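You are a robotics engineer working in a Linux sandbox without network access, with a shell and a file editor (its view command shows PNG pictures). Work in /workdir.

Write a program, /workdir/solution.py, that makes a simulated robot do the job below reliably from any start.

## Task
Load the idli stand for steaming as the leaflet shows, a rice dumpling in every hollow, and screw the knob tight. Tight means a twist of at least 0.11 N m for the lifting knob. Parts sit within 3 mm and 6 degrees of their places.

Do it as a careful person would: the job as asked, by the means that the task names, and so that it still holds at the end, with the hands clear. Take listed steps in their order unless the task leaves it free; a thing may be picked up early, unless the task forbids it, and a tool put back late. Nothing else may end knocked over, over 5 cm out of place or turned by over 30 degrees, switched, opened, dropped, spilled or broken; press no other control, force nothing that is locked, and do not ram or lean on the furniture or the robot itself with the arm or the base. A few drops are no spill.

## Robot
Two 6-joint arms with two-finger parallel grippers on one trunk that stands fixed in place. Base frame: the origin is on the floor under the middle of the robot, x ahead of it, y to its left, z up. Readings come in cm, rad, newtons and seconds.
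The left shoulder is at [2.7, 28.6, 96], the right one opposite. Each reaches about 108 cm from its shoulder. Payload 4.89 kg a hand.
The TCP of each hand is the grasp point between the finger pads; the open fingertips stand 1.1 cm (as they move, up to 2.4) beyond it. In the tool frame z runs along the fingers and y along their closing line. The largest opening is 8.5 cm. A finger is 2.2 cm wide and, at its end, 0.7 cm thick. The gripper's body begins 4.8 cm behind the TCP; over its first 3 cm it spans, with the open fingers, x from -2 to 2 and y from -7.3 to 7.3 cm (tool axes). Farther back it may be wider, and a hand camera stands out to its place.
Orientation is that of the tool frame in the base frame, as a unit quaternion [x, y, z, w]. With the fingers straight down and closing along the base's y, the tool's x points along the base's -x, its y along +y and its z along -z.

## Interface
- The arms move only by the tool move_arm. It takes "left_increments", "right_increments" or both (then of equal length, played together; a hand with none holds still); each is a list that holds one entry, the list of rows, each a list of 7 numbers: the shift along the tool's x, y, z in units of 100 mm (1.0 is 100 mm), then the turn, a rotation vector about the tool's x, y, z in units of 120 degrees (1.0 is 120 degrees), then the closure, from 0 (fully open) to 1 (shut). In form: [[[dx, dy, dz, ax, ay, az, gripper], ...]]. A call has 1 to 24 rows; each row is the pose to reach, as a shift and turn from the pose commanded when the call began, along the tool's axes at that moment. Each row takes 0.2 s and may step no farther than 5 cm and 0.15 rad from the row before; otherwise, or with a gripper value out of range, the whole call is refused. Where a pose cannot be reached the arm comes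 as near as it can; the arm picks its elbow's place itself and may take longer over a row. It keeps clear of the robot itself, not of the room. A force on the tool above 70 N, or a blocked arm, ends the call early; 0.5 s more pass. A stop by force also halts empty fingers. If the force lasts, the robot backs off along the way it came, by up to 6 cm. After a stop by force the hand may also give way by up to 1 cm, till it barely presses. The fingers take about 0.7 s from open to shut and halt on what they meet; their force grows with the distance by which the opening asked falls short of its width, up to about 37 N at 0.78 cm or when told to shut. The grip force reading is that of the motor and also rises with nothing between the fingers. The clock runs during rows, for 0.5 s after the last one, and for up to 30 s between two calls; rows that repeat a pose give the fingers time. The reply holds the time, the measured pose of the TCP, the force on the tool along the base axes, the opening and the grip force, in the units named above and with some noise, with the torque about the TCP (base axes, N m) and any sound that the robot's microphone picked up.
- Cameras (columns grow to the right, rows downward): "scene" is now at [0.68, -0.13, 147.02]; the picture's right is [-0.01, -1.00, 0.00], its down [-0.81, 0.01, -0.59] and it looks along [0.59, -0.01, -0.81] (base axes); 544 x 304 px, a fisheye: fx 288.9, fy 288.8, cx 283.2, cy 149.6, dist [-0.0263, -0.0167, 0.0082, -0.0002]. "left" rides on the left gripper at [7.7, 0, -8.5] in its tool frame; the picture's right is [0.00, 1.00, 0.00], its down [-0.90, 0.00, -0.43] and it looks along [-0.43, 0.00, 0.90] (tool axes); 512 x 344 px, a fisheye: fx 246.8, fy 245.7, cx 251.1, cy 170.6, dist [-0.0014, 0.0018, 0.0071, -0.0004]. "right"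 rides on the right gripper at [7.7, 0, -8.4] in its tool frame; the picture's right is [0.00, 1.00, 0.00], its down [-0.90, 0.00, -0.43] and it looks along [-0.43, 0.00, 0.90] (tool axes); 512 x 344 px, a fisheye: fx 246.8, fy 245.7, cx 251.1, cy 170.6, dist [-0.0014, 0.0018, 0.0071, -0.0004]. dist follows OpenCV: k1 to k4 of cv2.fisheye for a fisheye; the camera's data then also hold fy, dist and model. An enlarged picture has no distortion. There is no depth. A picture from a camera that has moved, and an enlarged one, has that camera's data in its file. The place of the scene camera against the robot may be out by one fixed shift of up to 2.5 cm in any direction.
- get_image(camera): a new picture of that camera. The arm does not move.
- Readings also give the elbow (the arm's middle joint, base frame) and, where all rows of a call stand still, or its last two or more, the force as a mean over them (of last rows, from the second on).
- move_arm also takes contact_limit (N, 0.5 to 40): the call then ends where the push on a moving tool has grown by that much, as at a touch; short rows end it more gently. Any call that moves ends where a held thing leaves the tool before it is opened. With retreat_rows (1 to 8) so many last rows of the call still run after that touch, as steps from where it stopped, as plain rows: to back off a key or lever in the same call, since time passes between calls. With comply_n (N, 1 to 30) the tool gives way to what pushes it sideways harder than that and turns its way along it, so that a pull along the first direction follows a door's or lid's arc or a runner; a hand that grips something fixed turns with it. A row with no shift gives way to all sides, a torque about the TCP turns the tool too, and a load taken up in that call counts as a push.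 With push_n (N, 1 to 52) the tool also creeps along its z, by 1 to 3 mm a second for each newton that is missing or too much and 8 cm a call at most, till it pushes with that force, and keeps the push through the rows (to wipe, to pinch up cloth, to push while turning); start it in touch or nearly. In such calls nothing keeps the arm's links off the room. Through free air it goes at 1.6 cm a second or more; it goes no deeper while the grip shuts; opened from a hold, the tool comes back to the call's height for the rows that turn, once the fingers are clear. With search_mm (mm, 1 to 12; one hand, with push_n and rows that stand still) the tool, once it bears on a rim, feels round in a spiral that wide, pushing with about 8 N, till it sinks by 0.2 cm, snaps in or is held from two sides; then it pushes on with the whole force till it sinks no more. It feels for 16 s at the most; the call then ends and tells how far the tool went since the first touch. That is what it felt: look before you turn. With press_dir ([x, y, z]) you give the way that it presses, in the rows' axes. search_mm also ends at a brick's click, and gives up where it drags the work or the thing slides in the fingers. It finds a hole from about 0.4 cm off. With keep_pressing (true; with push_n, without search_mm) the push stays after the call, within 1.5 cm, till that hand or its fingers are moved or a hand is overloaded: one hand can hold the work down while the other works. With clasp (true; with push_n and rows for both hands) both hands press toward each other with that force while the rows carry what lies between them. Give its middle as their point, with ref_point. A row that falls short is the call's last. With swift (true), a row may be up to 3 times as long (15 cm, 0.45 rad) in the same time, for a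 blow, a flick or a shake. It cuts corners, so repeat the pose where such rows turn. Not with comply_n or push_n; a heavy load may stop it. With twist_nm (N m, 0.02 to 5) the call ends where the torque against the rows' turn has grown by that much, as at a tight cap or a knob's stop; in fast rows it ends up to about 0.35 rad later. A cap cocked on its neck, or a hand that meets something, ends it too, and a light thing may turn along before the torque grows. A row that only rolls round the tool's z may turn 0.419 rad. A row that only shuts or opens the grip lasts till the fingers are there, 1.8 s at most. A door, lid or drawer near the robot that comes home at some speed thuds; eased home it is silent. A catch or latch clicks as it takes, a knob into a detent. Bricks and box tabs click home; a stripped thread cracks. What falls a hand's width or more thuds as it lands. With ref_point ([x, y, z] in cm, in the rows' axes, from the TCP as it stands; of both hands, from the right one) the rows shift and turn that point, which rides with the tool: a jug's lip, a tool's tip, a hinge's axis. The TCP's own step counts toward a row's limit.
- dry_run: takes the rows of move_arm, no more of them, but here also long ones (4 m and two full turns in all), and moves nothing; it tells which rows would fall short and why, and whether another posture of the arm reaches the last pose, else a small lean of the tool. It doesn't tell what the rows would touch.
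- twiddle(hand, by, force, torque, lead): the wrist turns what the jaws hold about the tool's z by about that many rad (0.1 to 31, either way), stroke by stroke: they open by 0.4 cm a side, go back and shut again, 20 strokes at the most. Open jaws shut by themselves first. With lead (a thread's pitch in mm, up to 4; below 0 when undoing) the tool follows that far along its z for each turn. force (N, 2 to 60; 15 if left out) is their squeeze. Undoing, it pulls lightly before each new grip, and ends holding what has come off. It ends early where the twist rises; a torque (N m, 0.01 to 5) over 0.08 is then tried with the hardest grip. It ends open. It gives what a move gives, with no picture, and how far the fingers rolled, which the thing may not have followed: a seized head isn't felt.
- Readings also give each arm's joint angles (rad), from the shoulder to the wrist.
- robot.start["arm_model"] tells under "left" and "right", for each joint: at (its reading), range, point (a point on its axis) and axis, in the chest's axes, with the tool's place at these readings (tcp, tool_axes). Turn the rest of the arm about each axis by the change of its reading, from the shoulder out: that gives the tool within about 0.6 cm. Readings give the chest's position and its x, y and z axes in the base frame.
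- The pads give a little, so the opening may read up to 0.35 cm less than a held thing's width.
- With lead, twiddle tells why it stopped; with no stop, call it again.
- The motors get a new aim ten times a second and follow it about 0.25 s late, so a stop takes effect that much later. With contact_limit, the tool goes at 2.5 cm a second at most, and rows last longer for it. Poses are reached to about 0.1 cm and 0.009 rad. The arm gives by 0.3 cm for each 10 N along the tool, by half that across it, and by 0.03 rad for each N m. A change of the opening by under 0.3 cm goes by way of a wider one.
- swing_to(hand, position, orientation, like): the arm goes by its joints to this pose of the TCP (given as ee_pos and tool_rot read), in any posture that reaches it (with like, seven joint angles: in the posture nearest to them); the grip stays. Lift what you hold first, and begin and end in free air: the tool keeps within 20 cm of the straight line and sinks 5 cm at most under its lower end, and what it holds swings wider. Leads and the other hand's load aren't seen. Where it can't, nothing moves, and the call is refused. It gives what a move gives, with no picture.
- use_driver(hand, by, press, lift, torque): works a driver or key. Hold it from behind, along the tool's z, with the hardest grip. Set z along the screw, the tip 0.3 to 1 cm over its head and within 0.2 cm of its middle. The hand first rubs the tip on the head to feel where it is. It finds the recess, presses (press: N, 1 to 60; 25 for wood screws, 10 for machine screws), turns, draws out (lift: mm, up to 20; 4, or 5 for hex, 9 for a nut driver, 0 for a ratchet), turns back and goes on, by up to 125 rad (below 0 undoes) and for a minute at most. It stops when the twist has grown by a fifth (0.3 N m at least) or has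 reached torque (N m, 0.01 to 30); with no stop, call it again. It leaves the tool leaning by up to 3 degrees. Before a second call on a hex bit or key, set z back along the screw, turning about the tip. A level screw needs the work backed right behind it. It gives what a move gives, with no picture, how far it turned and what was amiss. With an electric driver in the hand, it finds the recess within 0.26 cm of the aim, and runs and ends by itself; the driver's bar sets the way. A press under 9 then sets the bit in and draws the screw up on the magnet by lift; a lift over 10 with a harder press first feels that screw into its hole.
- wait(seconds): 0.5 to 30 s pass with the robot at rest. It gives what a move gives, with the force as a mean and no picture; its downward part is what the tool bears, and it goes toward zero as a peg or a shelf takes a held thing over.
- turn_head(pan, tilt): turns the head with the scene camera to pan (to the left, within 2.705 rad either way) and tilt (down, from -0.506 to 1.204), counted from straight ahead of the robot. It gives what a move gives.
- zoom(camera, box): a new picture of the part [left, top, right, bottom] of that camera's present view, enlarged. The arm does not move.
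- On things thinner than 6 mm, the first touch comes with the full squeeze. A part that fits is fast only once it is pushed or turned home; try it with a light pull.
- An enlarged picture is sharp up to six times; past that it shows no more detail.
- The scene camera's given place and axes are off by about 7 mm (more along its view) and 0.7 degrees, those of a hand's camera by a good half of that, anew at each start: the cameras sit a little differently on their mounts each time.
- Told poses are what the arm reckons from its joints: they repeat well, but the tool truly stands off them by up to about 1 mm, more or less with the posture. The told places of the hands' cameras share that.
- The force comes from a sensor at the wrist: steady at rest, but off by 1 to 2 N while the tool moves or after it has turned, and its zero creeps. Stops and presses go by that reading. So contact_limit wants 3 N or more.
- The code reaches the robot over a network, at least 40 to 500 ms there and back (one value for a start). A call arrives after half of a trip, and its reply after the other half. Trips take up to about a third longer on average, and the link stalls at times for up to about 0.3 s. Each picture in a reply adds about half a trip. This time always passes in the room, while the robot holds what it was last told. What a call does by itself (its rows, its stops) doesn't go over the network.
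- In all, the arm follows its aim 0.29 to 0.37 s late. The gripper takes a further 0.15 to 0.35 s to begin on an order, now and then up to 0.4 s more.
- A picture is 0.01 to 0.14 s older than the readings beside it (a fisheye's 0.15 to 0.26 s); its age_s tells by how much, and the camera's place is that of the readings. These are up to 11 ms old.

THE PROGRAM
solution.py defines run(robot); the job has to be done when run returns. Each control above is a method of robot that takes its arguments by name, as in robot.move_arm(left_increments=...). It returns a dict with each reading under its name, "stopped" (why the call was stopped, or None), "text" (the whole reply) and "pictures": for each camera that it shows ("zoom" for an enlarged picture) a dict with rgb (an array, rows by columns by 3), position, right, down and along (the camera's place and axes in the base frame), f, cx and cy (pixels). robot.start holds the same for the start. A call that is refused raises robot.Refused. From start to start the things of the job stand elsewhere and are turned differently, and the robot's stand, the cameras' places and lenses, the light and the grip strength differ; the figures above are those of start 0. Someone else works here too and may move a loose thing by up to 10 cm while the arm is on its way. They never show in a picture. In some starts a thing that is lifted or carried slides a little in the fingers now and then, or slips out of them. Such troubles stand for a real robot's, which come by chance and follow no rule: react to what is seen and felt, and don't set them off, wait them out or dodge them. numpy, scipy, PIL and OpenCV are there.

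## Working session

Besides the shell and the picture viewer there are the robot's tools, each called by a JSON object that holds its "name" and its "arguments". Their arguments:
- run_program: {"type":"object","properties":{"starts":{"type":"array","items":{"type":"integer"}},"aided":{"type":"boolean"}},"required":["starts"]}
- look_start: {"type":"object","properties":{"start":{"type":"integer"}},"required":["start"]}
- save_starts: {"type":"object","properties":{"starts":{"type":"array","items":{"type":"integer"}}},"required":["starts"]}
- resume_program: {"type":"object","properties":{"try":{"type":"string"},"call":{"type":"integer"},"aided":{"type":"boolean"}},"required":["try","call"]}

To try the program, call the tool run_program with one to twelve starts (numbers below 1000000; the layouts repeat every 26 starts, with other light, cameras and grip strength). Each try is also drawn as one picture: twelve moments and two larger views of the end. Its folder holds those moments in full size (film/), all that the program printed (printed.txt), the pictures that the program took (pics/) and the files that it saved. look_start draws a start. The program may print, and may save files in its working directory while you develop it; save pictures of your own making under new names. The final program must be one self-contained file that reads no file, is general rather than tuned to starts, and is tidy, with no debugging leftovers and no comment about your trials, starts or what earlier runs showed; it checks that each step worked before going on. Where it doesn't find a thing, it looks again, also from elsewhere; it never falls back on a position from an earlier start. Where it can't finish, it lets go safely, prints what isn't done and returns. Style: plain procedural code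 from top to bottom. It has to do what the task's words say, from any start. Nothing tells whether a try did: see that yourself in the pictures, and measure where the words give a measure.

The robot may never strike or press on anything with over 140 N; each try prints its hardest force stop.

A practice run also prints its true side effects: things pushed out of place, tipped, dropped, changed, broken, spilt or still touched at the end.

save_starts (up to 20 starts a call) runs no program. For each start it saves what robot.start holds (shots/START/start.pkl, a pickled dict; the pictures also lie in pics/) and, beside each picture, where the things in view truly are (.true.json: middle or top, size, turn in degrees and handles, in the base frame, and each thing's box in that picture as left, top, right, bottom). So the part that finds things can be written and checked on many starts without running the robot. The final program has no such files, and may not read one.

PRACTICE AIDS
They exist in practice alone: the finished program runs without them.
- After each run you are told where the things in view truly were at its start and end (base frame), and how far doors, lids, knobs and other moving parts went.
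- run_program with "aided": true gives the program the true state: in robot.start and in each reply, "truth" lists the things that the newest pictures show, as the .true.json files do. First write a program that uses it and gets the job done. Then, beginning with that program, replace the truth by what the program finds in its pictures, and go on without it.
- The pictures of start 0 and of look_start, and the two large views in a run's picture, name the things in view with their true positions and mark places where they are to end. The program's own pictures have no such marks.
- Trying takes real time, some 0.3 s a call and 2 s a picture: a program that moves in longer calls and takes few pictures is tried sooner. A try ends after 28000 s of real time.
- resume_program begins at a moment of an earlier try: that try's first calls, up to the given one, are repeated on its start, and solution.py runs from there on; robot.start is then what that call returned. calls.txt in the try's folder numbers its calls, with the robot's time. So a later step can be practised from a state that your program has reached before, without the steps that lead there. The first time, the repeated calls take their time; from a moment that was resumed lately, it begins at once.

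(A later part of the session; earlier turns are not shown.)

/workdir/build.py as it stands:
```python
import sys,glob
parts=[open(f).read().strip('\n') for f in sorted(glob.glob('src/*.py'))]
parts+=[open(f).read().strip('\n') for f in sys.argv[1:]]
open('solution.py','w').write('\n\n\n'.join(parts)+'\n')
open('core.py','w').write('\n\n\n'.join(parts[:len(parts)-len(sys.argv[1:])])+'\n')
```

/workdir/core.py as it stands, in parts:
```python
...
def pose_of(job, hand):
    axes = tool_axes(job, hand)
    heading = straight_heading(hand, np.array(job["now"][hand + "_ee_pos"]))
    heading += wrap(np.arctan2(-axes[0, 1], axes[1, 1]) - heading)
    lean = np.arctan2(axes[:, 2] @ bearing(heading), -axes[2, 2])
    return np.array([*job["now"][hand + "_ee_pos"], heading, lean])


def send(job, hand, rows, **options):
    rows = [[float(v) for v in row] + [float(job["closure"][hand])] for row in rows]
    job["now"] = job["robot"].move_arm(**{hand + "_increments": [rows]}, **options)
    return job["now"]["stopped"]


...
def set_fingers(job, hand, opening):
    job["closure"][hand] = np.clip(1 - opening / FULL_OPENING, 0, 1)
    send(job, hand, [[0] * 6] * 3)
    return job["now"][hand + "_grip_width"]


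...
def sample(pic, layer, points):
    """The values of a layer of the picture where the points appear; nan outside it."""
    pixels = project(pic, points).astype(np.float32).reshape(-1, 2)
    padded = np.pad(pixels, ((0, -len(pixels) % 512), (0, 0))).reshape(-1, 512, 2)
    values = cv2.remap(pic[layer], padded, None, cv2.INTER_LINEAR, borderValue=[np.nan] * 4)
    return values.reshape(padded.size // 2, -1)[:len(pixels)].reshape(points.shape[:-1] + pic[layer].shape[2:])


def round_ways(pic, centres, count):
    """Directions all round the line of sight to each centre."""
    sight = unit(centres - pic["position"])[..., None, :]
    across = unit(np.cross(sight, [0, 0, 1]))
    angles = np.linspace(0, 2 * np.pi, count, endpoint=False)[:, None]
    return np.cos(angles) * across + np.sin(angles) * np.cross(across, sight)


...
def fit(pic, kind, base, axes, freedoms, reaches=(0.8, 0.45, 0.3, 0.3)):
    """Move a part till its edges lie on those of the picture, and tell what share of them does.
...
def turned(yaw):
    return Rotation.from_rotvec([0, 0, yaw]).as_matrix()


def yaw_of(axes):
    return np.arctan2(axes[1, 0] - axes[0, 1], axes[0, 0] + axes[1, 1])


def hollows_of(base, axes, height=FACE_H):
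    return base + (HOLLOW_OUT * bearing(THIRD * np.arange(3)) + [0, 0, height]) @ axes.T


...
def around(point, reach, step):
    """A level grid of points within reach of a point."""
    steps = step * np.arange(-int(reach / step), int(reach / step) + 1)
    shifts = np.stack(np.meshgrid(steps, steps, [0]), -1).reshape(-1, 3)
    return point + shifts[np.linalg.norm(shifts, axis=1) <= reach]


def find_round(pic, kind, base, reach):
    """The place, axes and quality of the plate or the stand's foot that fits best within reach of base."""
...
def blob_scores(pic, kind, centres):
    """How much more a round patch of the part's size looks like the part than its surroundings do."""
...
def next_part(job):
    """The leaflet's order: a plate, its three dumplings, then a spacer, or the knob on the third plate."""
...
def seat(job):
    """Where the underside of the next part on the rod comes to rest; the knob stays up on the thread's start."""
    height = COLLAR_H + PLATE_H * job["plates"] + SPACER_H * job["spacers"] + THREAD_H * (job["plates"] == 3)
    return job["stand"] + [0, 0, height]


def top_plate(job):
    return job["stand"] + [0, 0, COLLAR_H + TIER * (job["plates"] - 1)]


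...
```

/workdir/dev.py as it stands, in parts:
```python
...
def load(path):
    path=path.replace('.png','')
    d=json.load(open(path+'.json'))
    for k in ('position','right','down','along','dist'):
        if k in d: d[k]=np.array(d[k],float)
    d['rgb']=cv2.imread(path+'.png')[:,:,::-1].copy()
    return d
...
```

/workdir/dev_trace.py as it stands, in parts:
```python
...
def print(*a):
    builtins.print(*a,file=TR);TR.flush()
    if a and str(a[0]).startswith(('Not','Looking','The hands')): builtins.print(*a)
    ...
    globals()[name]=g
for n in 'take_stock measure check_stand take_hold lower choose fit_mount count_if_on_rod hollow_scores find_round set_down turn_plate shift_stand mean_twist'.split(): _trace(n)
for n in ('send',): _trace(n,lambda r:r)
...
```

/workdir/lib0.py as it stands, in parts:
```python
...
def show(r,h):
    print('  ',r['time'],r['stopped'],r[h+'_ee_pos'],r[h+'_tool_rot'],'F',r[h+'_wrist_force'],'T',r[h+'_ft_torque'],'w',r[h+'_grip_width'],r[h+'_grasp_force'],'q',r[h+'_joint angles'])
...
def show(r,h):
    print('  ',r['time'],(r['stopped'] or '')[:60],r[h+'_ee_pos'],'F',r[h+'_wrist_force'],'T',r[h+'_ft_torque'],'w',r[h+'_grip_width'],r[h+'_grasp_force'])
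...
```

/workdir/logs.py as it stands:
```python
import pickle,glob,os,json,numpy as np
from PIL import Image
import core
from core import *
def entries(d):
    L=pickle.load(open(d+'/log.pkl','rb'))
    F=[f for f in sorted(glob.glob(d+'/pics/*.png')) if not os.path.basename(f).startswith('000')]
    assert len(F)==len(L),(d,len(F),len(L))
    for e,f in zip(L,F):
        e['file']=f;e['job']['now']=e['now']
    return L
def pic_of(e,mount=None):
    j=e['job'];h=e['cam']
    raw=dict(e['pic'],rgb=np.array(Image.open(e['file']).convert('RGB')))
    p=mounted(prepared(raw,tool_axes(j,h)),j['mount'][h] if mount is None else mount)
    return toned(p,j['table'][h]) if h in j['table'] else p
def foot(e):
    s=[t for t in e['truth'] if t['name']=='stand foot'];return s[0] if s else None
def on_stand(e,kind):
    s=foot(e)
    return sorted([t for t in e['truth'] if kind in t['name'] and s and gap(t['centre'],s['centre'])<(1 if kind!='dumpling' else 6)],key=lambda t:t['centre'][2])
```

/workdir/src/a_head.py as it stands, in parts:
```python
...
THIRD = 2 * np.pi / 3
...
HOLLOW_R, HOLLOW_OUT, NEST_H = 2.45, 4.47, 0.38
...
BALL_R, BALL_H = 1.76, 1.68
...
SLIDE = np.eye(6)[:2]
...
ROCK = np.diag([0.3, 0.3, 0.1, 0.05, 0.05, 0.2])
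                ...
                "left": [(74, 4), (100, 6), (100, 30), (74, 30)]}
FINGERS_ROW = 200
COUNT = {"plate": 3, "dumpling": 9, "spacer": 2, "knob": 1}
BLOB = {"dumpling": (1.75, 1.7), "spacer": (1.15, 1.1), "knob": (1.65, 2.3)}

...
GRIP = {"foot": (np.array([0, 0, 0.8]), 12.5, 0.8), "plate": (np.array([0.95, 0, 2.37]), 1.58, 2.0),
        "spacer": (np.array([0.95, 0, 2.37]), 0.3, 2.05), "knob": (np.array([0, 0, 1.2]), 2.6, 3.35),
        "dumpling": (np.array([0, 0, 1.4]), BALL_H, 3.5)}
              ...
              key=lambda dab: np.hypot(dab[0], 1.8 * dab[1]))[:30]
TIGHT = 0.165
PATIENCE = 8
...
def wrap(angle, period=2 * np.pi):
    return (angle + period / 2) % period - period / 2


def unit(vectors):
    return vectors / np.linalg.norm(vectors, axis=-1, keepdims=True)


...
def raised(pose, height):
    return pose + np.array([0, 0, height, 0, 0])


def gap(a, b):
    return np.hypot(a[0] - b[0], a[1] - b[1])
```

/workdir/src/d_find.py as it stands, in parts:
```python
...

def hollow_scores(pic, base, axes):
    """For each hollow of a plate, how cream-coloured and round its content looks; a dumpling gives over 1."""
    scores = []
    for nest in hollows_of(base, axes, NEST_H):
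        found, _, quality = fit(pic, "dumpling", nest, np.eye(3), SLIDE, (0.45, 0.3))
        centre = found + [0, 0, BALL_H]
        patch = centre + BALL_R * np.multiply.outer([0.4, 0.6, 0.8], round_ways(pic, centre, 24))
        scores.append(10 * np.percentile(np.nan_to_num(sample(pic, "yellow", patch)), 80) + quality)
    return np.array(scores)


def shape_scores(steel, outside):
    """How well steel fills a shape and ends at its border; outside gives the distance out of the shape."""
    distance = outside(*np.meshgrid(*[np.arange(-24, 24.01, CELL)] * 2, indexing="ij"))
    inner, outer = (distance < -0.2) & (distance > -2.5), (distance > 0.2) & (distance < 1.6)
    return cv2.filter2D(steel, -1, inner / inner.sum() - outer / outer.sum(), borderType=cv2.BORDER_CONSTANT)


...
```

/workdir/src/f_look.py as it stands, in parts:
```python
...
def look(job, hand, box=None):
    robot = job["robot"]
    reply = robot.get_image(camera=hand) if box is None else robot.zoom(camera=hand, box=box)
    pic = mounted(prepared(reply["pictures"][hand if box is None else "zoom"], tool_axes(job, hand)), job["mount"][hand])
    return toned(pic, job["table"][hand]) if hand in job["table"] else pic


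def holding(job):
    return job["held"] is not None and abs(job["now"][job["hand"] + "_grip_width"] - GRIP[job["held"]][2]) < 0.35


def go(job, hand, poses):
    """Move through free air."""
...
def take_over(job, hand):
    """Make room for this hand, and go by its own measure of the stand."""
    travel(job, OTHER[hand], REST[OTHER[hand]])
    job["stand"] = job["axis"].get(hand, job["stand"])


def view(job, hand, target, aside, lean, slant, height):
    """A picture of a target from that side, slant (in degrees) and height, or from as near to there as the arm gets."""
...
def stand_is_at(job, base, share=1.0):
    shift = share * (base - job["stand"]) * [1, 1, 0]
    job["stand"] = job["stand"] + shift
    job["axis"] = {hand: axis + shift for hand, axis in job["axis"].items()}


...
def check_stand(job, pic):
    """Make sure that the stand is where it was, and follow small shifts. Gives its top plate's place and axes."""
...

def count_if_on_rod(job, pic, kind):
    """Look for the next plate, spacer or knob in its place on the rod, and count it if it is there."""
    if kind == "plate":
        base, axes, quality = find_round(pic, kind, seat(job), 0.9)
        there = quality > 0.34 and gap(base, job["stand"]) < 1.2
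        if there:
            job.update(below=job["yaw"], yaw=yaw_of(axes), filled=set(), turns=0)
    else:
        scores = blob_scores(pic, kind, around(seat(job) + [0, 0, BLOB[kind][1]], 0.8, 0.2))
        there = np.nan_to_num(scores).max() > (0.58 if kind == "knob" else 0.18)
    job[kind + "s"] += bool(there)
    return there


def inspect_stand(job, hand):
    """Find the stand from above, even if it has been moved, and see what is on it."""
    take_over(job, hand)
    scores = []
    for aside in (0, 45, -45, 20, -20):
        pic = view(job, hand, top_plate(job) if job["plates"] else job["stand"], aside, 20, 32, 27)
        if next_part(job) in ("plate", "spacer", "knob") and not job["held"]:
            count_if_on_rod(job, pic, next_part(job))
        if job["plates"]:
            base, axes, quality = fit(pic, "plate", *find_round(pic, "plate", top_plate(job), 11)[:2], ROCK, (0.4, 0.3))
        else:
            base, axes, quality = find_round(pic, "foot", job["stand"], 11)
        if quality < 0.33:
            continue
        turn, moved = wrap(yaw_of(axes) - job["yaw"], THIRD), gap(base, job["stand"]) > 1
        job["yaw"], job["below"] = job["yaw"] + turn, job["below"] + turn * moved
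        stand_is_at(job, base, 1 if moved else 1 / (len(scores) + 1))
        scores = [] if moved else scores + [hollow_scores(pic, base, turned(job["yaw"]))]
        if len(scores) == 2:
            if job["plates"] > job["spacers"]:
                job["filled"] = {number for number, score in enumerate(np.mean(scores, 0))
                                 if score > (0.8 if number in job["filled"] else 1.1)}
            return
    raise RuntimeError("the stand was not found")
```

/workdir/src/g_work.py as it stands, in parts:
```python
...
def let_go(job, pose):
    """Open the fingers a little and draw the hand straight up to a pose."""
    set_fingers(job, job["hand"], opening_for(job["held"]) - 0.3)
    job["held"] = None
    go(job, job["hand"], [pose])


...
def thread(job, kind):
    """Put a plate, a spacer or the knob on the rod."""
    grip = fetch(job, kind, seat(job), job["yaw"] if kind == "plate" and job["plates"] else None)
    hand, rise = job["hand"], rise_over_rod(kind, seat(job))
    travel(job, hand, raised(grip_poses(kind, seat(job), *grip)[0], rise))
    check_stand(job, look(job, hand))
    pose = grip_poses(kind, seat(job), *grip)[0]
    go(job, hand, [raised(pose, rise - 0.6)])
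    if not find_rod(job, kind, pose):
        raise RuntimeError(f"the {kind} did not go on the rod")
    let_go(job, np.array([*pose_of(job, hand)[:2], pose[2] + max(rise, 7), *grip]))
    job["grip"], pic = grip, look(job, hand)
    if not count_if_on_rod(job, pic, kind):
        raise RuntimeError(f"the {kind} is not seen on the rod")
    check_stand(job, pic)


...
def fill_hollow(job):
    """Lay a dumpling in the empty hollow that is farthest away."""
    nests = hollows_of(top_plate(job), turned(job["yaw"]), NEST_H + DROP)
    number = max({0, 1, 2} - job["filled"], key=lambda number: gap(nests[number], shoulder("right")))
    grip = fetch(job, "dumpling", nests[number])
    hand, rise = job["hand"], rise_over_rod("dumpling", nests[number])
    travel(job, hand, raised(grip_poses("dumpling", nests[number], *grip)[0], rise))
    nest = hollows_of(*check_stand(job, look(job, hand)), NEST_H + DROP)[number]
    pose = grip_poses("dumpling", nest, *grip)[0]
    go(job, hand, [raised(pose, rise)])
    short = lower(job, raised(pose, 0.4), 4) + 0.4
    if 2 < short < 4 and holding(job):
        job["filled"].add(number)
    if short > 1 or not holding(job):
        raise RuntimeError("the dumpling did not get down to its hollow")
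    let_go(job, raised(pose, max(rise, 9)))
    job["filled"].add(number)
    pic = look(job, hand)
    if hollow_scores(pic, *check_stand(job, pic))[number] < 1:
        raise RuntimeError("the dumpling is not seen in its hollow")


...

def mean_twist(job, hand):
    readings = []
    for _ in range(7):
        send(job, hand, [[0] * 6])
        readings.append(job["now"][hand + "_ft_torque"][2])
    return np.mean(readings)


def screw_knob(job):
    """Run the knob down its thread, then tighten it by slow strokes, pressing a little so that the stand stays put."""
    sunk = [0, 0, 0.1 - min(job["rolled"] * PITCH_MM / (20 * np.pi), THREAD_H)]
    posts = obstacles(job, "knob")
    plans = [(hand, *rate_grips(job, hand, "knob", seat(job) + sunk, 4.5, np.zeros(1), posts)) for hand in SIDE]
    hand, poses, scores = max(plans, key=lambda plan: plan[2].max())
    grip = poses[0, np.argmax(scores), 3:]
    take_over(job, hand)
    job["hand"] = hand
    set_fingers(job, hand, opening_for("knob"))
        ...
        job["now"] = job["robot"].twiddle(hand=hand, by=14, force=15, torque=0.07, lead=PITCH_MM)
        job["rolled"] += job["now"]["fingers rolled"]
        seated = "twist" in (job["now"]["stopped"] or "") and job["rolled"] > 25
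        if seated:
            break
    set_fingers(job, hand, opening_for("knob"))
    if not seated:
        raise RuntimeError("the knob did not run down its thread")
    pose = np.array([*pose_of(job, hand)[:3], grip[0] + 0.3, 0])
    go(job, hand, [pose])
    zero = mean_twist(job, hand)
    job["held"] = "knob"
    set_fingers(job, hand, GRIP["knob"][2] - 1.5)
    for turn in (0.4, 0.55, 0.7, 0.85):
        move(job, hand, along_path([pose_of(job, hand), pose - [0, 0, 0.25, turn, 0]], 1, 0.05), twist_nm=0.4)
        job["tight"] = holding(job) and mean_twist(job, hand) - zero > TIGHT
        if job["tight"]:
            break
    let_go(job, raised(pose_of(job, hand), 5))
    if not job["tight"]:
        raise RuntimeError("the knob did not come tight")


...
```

View /tmp/show.png

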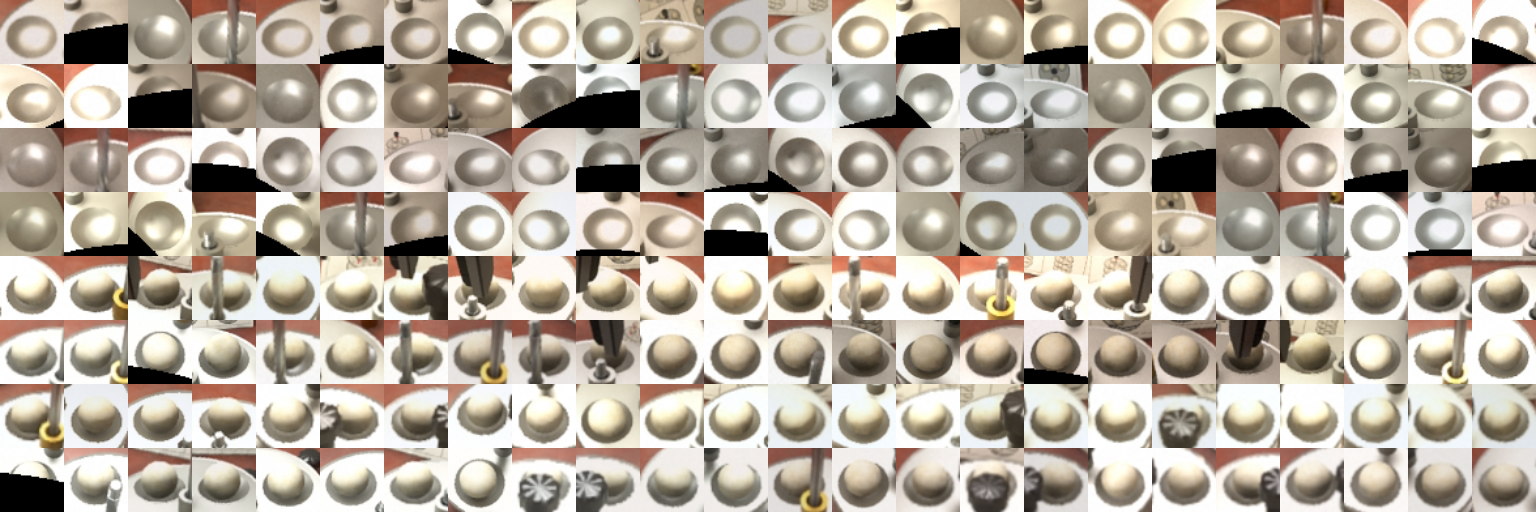

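```bash
cd /workdir && cat > /tmp/f.py <<'E'
import pickle,numpy as np,cv2,warnings
warnings.simplefilter('ignore')
R=pickle.load(open('/tmp/occ.pkl','rb'))
s=np.linspace(-3,3,49);X,Y=np.meshgrid(s,s);rr=np.hypot(X,Y)/1.76;Xn,Yn=X/1.76,Y/1.76
def lay(r):
    l=np.log(r['rgb']+8);c=np.dstack([l[...,0]-l[...,1],l[...,1]-l[...,2],l[...,1]])-r['table']
    return c[...,2],c[...,1]-.17*c[...,0]/.49
def hidden(r):
    if not r['knob']: return False
    u=r['c']-r['eye'];u/=np.linalg.norm(u)
    return min(np.linalg.norm(np.cross(r['base']+[0,0,h]-r['eye'],u)) for h in(3.5,5.5))<2.4
S=[r for r in R if np.isfinite(r['rgb'][rr<1]).all() and not hidden(r) and r['pix'][1]<190]
lab=np.array([r['lab'] for r in S]);print(len(S),lab.sum())
L=np.array([lay(r) for r in S])
im=[]
for ch,g in((0,200),(1,900)):
    A=L[:,ch]-np.nanmean(L[:,ch][:,rr<1],1)[:,None,None]*(ch==0)
    im.append(np.hstack([cv2.resize(np.clip(128+g*m[::-1],0,255),(245,245),interpolation=0) for m in(np.nanmean(A[~lab],0),np.nanmean(A[lab],0),np.nanmean(A[lab],0)-np.nanmean(A[~lab],0))]+[cv2.resize(np.clip(128+50*((np.nanmean(A[lab],0)-np.nanmean(A[~lab],0))/(np.nanstd(A[lab],0)+np.nanstd(A[~lab],0))*2)[::-1],0,255),(245,245),interpolation=0)]))
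cv2.imwrite('/tmp/show.png',np.vstack(im))
F={}
F['q']=np.array([r['q'] for r in S])
F['y80']=np.nanpercentile(L[:,1][:,(rr>.35)&(rr<.85)],80,1)
F['ymed']=np.nanmedian(L[:,1][:,(rr<.85)],1)
F['ylow']=np.nanmedian(L[:,1][:,(rr<.85)&(Yn<0)],1)
F['shade']=np.nanmedian(L[:,0][:,(rr<.85)&(Yn>.2)],1)-np.nanmedian(L[:,0][:,(rr<1)&(Yn<-.55)&(abs(Xn)<.6)],1)
F['shade2']=np.nanmedian(L[:,0][:,(rr<.85)&(Yn>.2)],1)-np.nanmedian(L[:,0][:,(rr<1)&(Yn<-.3)&(abs(Xn)<.6)],1)
F['shade3']=np.nanmedian(L[:,0][:,(rr<.7)&(Yn>.1)],1)-np.nanmedian(L[:,0][:,(rr<1.2)&(Yn<-.7)&(abs(Xn)<.6)],1)
F['yrel']=F['ylow']-np.nanmedian(L[:,1][:,(rr>1.45)&(Yn<0)],1)
F['old']=10*F['y80']+F['q']
for k,v in F.items(): print(k,np.nanpercentile(v[~lab],[0,50,95,99,100]).round(2),np.nanpercentile(v[lab],[0,1,5,50,100]).round(2))
pickle.dump((F,lab,[(r['d'],r['n'],r['k']) for r in S]),open('/tmp/F.pkl','wb'))
E
python3 /tmp/f.py
```

```text
756 519
q [0.16 0.34 0.45 0.48 0.5 ] [0.15 0.22 0.27 0.47 0.9 ]
y80 [-0.02  0.02  0.04  0.05  0.06] [0.04 0.07 0.09 0.11 0.15]
ymed [-0.09 -0.    0.02  0.03  0.04] [-0.06 -0.    0.03  0.07  0.11]
ylow [-0.12 -0.02  0.02  0.04  0.05] [-0.01  0.05  0.07  0.1   0.13]
shade [-0.5  -0.07  0.42  0.49  0.53] [0.13 0.21 0.5  0.84 1.34]
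shade2 [-0.55 -0.13  0.38  0.46  0.51] [0.05 0.12 0.37 0.75 1.23]
shade3 [-0.31  0.08  0.54  0.6   0.63] [0.28 0.45 0.64 0.88 1.27]
yrel [-0.16 -0.    0.02  0.05  0.07] [0.   0.05 0.1  0.15 0.24]
old [0.12 0.54 0.75 0.83 0.86] [1.   1.1  1.23 1.54 2.26][ WARN:0@0.156] global loadsave.cpp:1063 imwrite_ Unsupported depth image for selected encoder is fallbacked to CV_8U.
```

View /tmp/show.png

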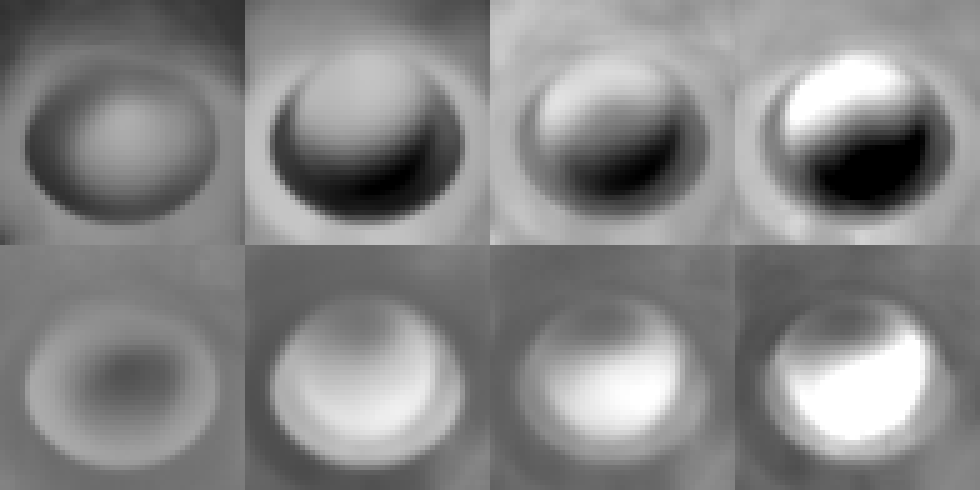

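```bash
cd /workdir && python3 - <<'E'
import pickle,numpy as np
F,lab,ids=pickle.load(open('/tmp/F.pkl','rb'))
for name,v in {'10ylow+shade':10*F['ylow']+F['shade'],'10ylow+shade2':10*F['ylow']+F['shade2'],'10ylow+shade3':10*F['ylow']+F['shade3'],'10ylow+.5shade2':10*F['ylow']+.5*F['shade2'],'10y80+shade2':10*F['y80']+F['shade2'],'10y80+.5shade2':10*F['y80']+.5*F['shade2']}.items():
    print(name,np.nanpercentile(v[~lab],[0,50,95,99,100]).round(2),np.nanpercentile(v[lab],[0,1,5,50,100]).round(2),[ids[i] for i in np.flatnonzero(lab)[np.argsort(v[lab])[:3]]])
E
```

```text
10ylow+shade [-1.69 -0.35  0.59  0.78  0.93] [0.08 0.66 1.27 1.81 2.62] [('runs/016_start2', 77, 0), ('runs/016_start0', 85, 0), ('runs/017_start5', 70, 0)]
10ylow+shade2 [-1.69 -0.4   0.56  0.76  0.9 ] [-0.03  0.58  1.15  1.73  2.51] [('runs/016_start2', 77, 0), ('runs/016_start0', 85, 0), ('runs/017_start5', 70, 0)]
10ylow+shade3 [-1.43 -0.13  0.69  0.9   1.03] [0.57 0.95 1.42 1.84 2.54] [('runs/016_start2', 77, 0), ('runs/017_start5', 70, 0), ('runs/016_start0', 85, 0)]
10ylow+.5shade2 [-1.45 -0.29  0.38  0.56  0.68] [-0.05  0.53  0.93  1.34  1.93] [('runs/016_start2', 77, 0), ('runs/016_start0', 85, 0), ('runs/017_start5', 70, 0)]
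10y80+shade2 [-0.29  0.02  0.65  0.8   0.95] [0.47 0.87 1.31 1.84 2.71] [('runs/016_start2', 77, 0), ('runs/016_start0', 85, 0), ('runs/019_start0', 69, 0)]
10y80+.5shade2 [-0.2   0.1   0.48  0.6   0.73] [0.44 0.82 1.11 1.45 2.13] [('runs/016_start2', 77, 0), ('runs/016_start0', 85, 0), ('runs/016_start3', 74, 0)]
```

```bash
cd /workdir && python3 - <<'E'
import pickle,numpy as np,cv2
F,lab,ids=pickle.load(open('/tmp/F.pkl','rb'));R={(r['d'],r['n'],r['k']):r for r in pickle.load(open('/tmp/occ.pkl','rb'))}
v=10*F['ylow']+.5*F['shade2']
for name,w in {'a':v+F['q'],'b':v+F['old'],'c':5*F['ylow']+5*F['y80']+.5*F['shade2']+F['q']}.items(): print(name,np.nanpercentile(w[~lab],[0,50,95,99,100]).round(2),np.nanpercentile(w[lab],[0,1,2,5,50,100]).round(2))
lo=np.flatnonzero(lab)[np.argsort(v[lab])[:16]];hi=np.flatnonzero(~lab)[np.argsort(-v[~lab])[:16]]
def t(i):
    im=cv2.resize(np.nan_to_num(R[ids[i]]['rgb'])[::-1,:,::-1].astype(np.uint8),(96,96));cv2.putText(im,'%.2f %d'%(v[i],R[ids[i]]['pix'][1]),(2,12),0,.4,(255,0,0),1);return im
cv2.imwrite('/tmp/show.png',np.vstack([np.hstack([t(i) for i in x]) for x in(lo,hi)]))
E
```

```text
a [-1.06  0.06  0.64  0.86  1.  ] [0.57 1.17 1.22 1.36 1.79 2.64]
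b [-0.86  0.27  1.03  1.28  1.46] [0.99 1.93 2.05 2.22 2.89 4.19]
c [-0.32  0.25  0.7   0.87  1.02] [0.82 1.25 1.31 1.42 1.85 2.74]
```

View /tmp/show.png

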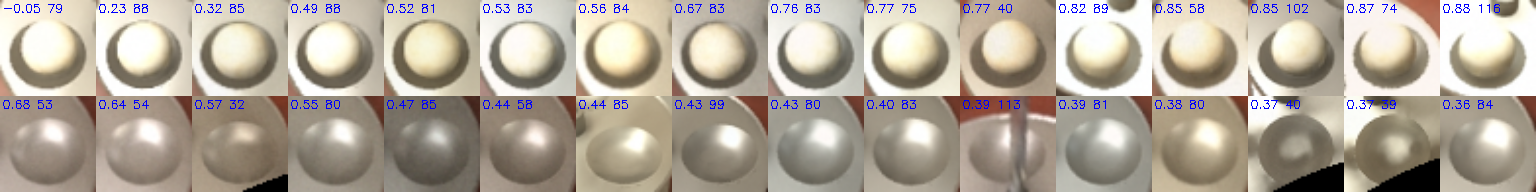

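```bash
cd /workdir && python3 - <<'E'
import pickle,numpy as np
F,lab,ids=pickle.load(open('/tmp/F.pkl','rb'))
for a in ('y80','ylow'):
  for b in ('shade','shade2','shade3'):
    best=[]
    for wb in (0,.25,.5,.75,1):
      for wq in (1,1.5,2,3,4):
        w=10*F[a]+wb*F[b]+wq*F['q'];e=np.sort(w[~lab]);f=np.sort(w[lab])
        best.append(((f[:4].mean()-e[-3:].mean())/(np.median(f)-np.median(e)),wb,wq,e[-3:].round(2),f[:4].round(2),np.median(e).round(2),np.median(f).round(2)))
    print(a,b,*max(best,key=lambda x:x[0]))
E
```

```text
y80 shade 0.21883804287517425 0.25 1 [0.86 0.89 0.94] [1.08 1.19 1.2  1.2 ] 0.52 1.74
y80 shade2 0.20240241178274274 0.25 1 [0.86 0.89 0.94] [1.06 1.13 1.18 1.19] 0.51 1.72
y80 shade3 0.2411816170891853 0.25 1 [0.9  0.92 0.97] [1.21 1.21 1.22 1.22] 0.56 1.75
ylow shade 0.07420863590843617 0 1.5 [0.86 0.87 0.96] [0.86 1.   1.05 1.05] 0.37 1.65
ylow shade2 0.07420863590843617 0 1.5 [0.86 0.87 0.96] [0.86 1.   1.05 1.05] 0.37 1.65
ylow shade3 0.07547628218361957 0.25 2 [1.12 1.14 1.27] [1.24 1.28 1.32 1.34] 0.55 2.1
```

```bash
cd /workdir && python3 - <<'E'
p='src/d_find.py';s=open(p).read()
a=s.index('def hollow_scores');b=s.index('def shape_scores')
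s=s[:a]+'''def hollow_scores(pic, base, axes, knob=False):
    """For each hollow of a plate, how much it shows a cream ball lit from above; nan where it is hidden."""
    scores = []
    for nest in hollows_of(base, axes, NEST_H):
        centre = nest + [0, 0, BALL_H]
        rings = centre + BALL_R * np.multiply.outer([0.4, 0.6, 0.8, 1.0], round_ways(pic, centre, 24))
        cream, light = np.percentile(sample(pic, "yellow", rings[:3]), 80), sample(pic, "colour", rings)[..., 2]
        shading = np.median(light[:2, 2:11]) - np.median(light[2:, 16:21])
        roundness = fit(pic, "dumpling", nest, np.eye(3), SLIDE, (0.45, 0.3))[2]
        to_knob = base + np.outer([3.5, 5.5], [0, 0, 1]) - centre
        hidden = knob and np.linalg.norm(np.cross(to_knob, unit(centre - pic["position"])), axis=1).min() < 2.4
        scores.append(np.nan if hidden else 10 * cream + roundness + shading / 4)
    return np.array(scores)


'''+s[b:]
open(p,'w').write(s)
p='src/a_head.py';s=open(p).read()
s=s.replace("FINGERS_ROW = 200\n","FINGERS_ROW = 200\nFILLED = 1.08\n").replace("TIGHT = 0.165","TIGHT = 0.175")
open(p,'w').write(s)
E
python3 build.py; cat > /tmp/t.py <<'E'
import sys;sys.path.insert(0,'/workdir')
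from logs import *
R=pickle.load(open('/tmp/occ.pkl','rb'));out=[];C={}
for r in R:
    if r['d'] not in C: C={r['d']:{e['n']:e for e in entries(r['d'])}}
    e=C[r['d']][r['n']];j=e['job'];p=pic_of(e)
    base,axes,q=fit(p,'plate',top_plate(j),turned(j['yaw']),ROCK)
    out.append((r['lab'],hollow_scores(p,base,axes,r['knob'])[r['k']],r['pix'][1],r['tag']=='inspect_stand'))
o=np.array(out,float);ok=np.isfinite(o[:,1]);print(ok.mean())
for name,m in(('all',ok),('above fingers',ok&(o[:,2]<190)),('inspect',ok&(o[:,3]>0))):
    print(name,np.sort(o[m&(o[:,0]==0),1])[-5:].round(2),np.sort(o[m&(o[:,0]==1),1])[:8].round(2))
E
python3 /tmp/t.py
```

```text
0.90625
all [0.87 0.87 0.89 0.94 0.97] [1.04 1.08 1.16 1.19 1.2  1.23 1.25 1.25]
above fingers [0.87 0.87 0.89 0.94 0.97] [1.08 1.16 1.19 1.2  1.23 1.25 1.25 1.28]
inspect [0.43 0.45] [1.16 1.19 1.2  1.32 1.36 1.37 1.38 1.38]
```

```bash
cd /workdir && python3 - <<'E'
p='src/a_head.py';s=open(p).read()
s=s.replace("FILLED = 1.08","FILLED = 1.03").replace("TIGHT = 0.175","TIGHT = 0.145")
open(p,'w').write(s)

p='src/f_look.py';s=open(p).read()
a=s.index('def count_if_on_rod');
s=s[:a]+'''def count_if_on_rod(job, pic, kind):
    """Look for the next plate, spacer or knob in its place on the rod, and count it if it is there."""
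    if kind == "plate":
        base, axes, quality = find_round(pic, kind, seat(job), 0.9)
        there = quality > 0.34 and gap(base, job["stand"]) < 1.2
        if there:
            job.update(below=job["yaw"], yaw=yaw_of(axes), filled=set(), turns=0)
    else:
        scores = blob_scores(pic, kind, around(seat(job) + [0, 0, BLOB[kind][1]], 0.8, 0.2))
        there = np.nan_to_num(scores).max() > (0.58 if kind == "knob" else 0.18)
    job[kind + "s"] += bool(there)
    return there


def inspect_stand(job, hand):
    """Find the stand from above, even if it has been moved, and see what is on it."""
    take_over(job, hand)
    job["knobs"], scores = 0, []
    for aside in (0, 45, -45, 20, -20):
        pic = view(job, hand, top_plate(job) if job["plates"] else job["stand"], aside, 20, 32, 27)
        awaited = "knob" if job["plates"] == 3 and not job["knobs"] else next_part(job)
        if awaited in ("plate", "spacer", "knob") and not job["held"]:
            count_if_on_rod(job, pic, awaited)
        if job["plates"]:
            base, axes, quality = fit(pic, "plate", *find_round(pic, "plate", top_plate(job), 11)[:2], ROCK, (0.4, 0.3))
        else:
            base, axes, quality = find_round(pic, "foot", job["stand"], 11)
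        if quality < 0.3:
            continue
        turn, moved = wrap(yaw_of(axes) - job["yaw"], THIRD), gap(base, job["stand"]) > 1
        job["yaw"], job["below"] = job["yaw"] + turn, job["below"] + turn * moved
        stand_is_at(job, base, 1 if moved else 1 / (len(scores) + 1))
        scores = [] if moved else scores + [hollow_scores(pic, base, turned(job["yaw"]), job["knobs"])]
        if len(scores) == 2:
            if job["plates"] > job["spacers"]:
                mean = (np.fmax(*scores) + np.fmin(*scores)) / 2
                job["filled"] = {*job["filled"], *np.flatnonzero(mean > FILLED)} - {*np.flatnonzero(mean < FILLED - 0.1)}
            return
    raise RuntimeError("the stand was not found")
'''
open(p,'w').write(s)

p='src/g_work.py';s=open(p).read()
s=s.replace("if hollow_scores(pic, *check_stand(job, pic))[number] < 1:","if hollow_scores(pic, *check_stand(job, pic), job[\"knobs\"])[number] < FILLED:")
a=s.index('def mean_twist');b=s.index('def screw_knob')
s=s[:a]+'''def twist_after(job, hand, turn):
    """Turn the upright hand a little clockwise and read the twist on it."""
    send(job, hand, [[0, 0, 0, 0, 0, turn / THIRD]] * (3 if turn else 1))
    return job["now"][hand + "_ft_torque"][2]


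'''+s[b:]
a=s.index('    pose = np.array([*pose_of(job, hand)[:3], grip[0] + 0.3, 0])');b=s.index('    let_go(job, raised(pose_of(job, hand), 5))\n    if not job["tight"]')
s=s[:a]+'''    go(job, hand, [np.array([*pose_of(job, hand)[:3], grip[0] + 0.4, 0])])
    zero = np.mean([twist_after(job, hand, 0) for _ in range(10)])
    job["held"], twists = "knob", []
    set_fingers(job, hand, GRIP["knob"][2] - 1.5)
    while len(twists) < 25 and holding(job) and not job["tight"]:
        twists.append(twist_after(job, hand, 0.04) - zero)
        job["tight"] = len(twists) >= 10 and np.mean(twists[-10:]) > TIGHT
'''+s[b:]
s=s.replace('"""Run the knob down its thread, then tighten it by slow strokes, pressing a little so that the stand stays put."""','"""Run the knob down its thread, then turn it on in small steps till the mean of the twists read is enough."""')
s=s.replace('''    job["grip"], pic = grip, look(job, hand)
''','''    job["grip"], job["rolled"], pic = grip, 0.0, look(job, hand)
''')
open(p,'w').write(s)

p='dev_trace.py';s=open(p).read()
s=s.replace("shift_stand mean_twist","shift_stand twist_after")
open(p,'w').write(s)
E
python3 build.py dev_trace.py; grep -n -B6 -A22 "slipped" runs/019_start0/trace.txt | cut -c1-190
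```

```text
63- 232.7 #112 choose plate [ 78.26 -12.68  80.3 ] 0.73 -> [95.0 1.6 78.06 h-17 l36] [77.8 -12.3 84.36 h-37 l36] left [95.55  1.41 74.  ]
64-      true: [ 78.2 -12.8] | pl r0.0 z77.0 y-198 t0 | du r4.5 z77.6 y43 t0 | sp r0.0 z79.3 y0 t0 | du r4.5 z77.6 y-77 t0 | du r4.3 z77.6 y162 t0
65- 243.8 #116 find_round plate [95.55  1.41 74.  ] 2 -> [95.43  1.   74.  ] (yaw 62.5 tilt 0.0) 0.66
66- 243.8 #116 measure q0.65 [95.43  1.   74.  ] -> True
67- 250.9 #119 take_hold left plate [94.8 1.2 78.06 h-17 l36] -> None
68- 255.2 #121 send left -> stopped in row 10 (left hand): the held thing left the tool; the commanded pose is now the measured one
69:Looking again, as the plate slipped out of the fingers.
70-      true: [ 78.2 -12.8] | pl r0.0 z77.0 y-198 t0 | du r4.5 z77.6 y43 t0 | sp r0.0 z79.3 y0 t0 | du r4.5 z77.6 y-77 t0 | du r4.3 z77.6 y162 t0
71- 267.2 #126 find_round plate [ 78.26 -12.68  80.3 ] 0.90 -> [ 77.99 -13.47  80.3 ] (yaw 118.5 tilt 0.0) 0.12
72- 267.2 #126 count_if_on_rod q0.10 plate -> False
73- 267.2 #126 find_round plate [ 78.26 -12.68  75.6 ] 11 -> [ 78.28 -12.68  75.6 ] (yaw 41.6 tilt 0.0) 0.41
74- 267.2 #126 hollow_scores [ 78.24 -12.7   75.59] (yaw 41.3 tilt 0.0) -> [1.56 1.4  1.56]
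75-      true: [ 78.2 -12.8] | pl r0.0 z77.0 y-198 t0 | du r4.5 z77.6 y43 t0 | sp r0.0 z79.3 y0 t0 | du r4.5 z77.6 y-77 t0 | du r4.3 z77.6 y162 t0
76- 270.6 #128 find_round plate [ 78.24 -12.7   80.3 ] 0.90 -> [ 78.47 -12.27  80.3 ] (yaw 75.8 tilt 0.0) 0.16
77- 270.6 #128 count_if_on_rod q0.13 plate -> False
78- 270.6 #128 find_round plate [ 78.24 -12.7   75.6 ] 11 -> [ 78.21 -12.62  75.6 ] (yaw 42.0 tilt 0.0) 0.46
79- 270.6 #128 hollow_scores [ 78.19 -12.62  75.59] (yaw 42.3 tilt 0.0) -> [1.75 1.53 1.33]
80-      true: [ 78.2 -12.8] | pl r0.0 z77.0 y-198 t0 | du r4.5 z77.6 y43 t0 | sp r0.0 z79.3 y0 t0 | du r4.5 z77.6 y-77 t0 | du r4.3 z77.6 y162 t0
81-      true: [ 78.2 -12.8] | pl r0.0 z77.0 y-198 t0 | du r4.5 z77.6 y43 t0 | sp r0.0 z79.3 y0 t0 | du r4.5 z77.6 y-77 t0 | du r4.3 z77.6 y162 t0
82-      true: [ 78.2 -12.8] | pl r0.0 z77.0 y-198 t0 | du r4.5 z77.6 y43 t0 | sp r0.0 z79.3 y0 t0 | du r4.5 z77.6 y-77 t0 | du r4.3 z77.6 y162 t0
83-      true: [ 78.2 -12.8] | pl r0.0 z77.0 y-198 t0 | du r4.5 z77.6 y43 t0 | sp r0.0 z79.3 y0 t0 | du r4.5 z77.6 y-77 t0 | du r4.3 z77.6 y162 t0
84-      true: [ 78.2 -12.8] | pl r0.0 z77.0 y-198 t0 | du r4.5 z77.6 y43 t0 | sp r0.0 z79.3 y0 t0 | du r4.5 z77.6 y-77 t0 | du r4.3 z77.6 y162 t0
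85-      true: [ 78.2 -12.8] | pl r0.0 z77.0 y-198 t0 | du r4.5 z77.6 y43 t0 | sp r0.0 z79.3 y0 t0 | du r4.5 z77.6 y-77 t0 | du r4.3 z77.6 y162 t0
86-      true: [ 78.2 -12.8] | pl r0.0 z77.0 y-198 t0 | du r4.5 z77.6 y43 t0 | sp r0.0 z79.3 y0 t0 | du r4.5 z77.6 y-77 t0 | du r4.3 z77.6 y162 t0
87-      true: [ 78.2 -12.8] | pl r0.0 z77.0 y-198 t0 | du r4.5 z77.6 y43 t0 | sp r0.0 z79.3 y0 t0 | du r4.5 z77.6 y-77 t0 | du r4.3 z77.6 y162 t0
88- 300.4 #145 take_stock  -> None
89- 300.4 #145 choose plate [ 78.14 -12.77  80.3 ] 0.74 -> [92.2 1.9 78.06 h-13 l36] [77.6 -12.4 84.36 h-33 l36] left [92.8   1.75 74.  ]
90-      true: [ 78.2 -12.8] | pl r0.0 z77.0 y-198 t0 | du r4.5 z77.6 y43 t0 | sp r0.0 z79.3 y0 t0 | du r4.5 z77.6 y-77 t0 | du r4.3 z77.6 y162 t0
91- 307.4 #148 find_round plate [92.8   1.75 74.  ] 2 -> [92.79  1.78 74.  ] (yaw 62.6 tilt 0.0) 0.66
```

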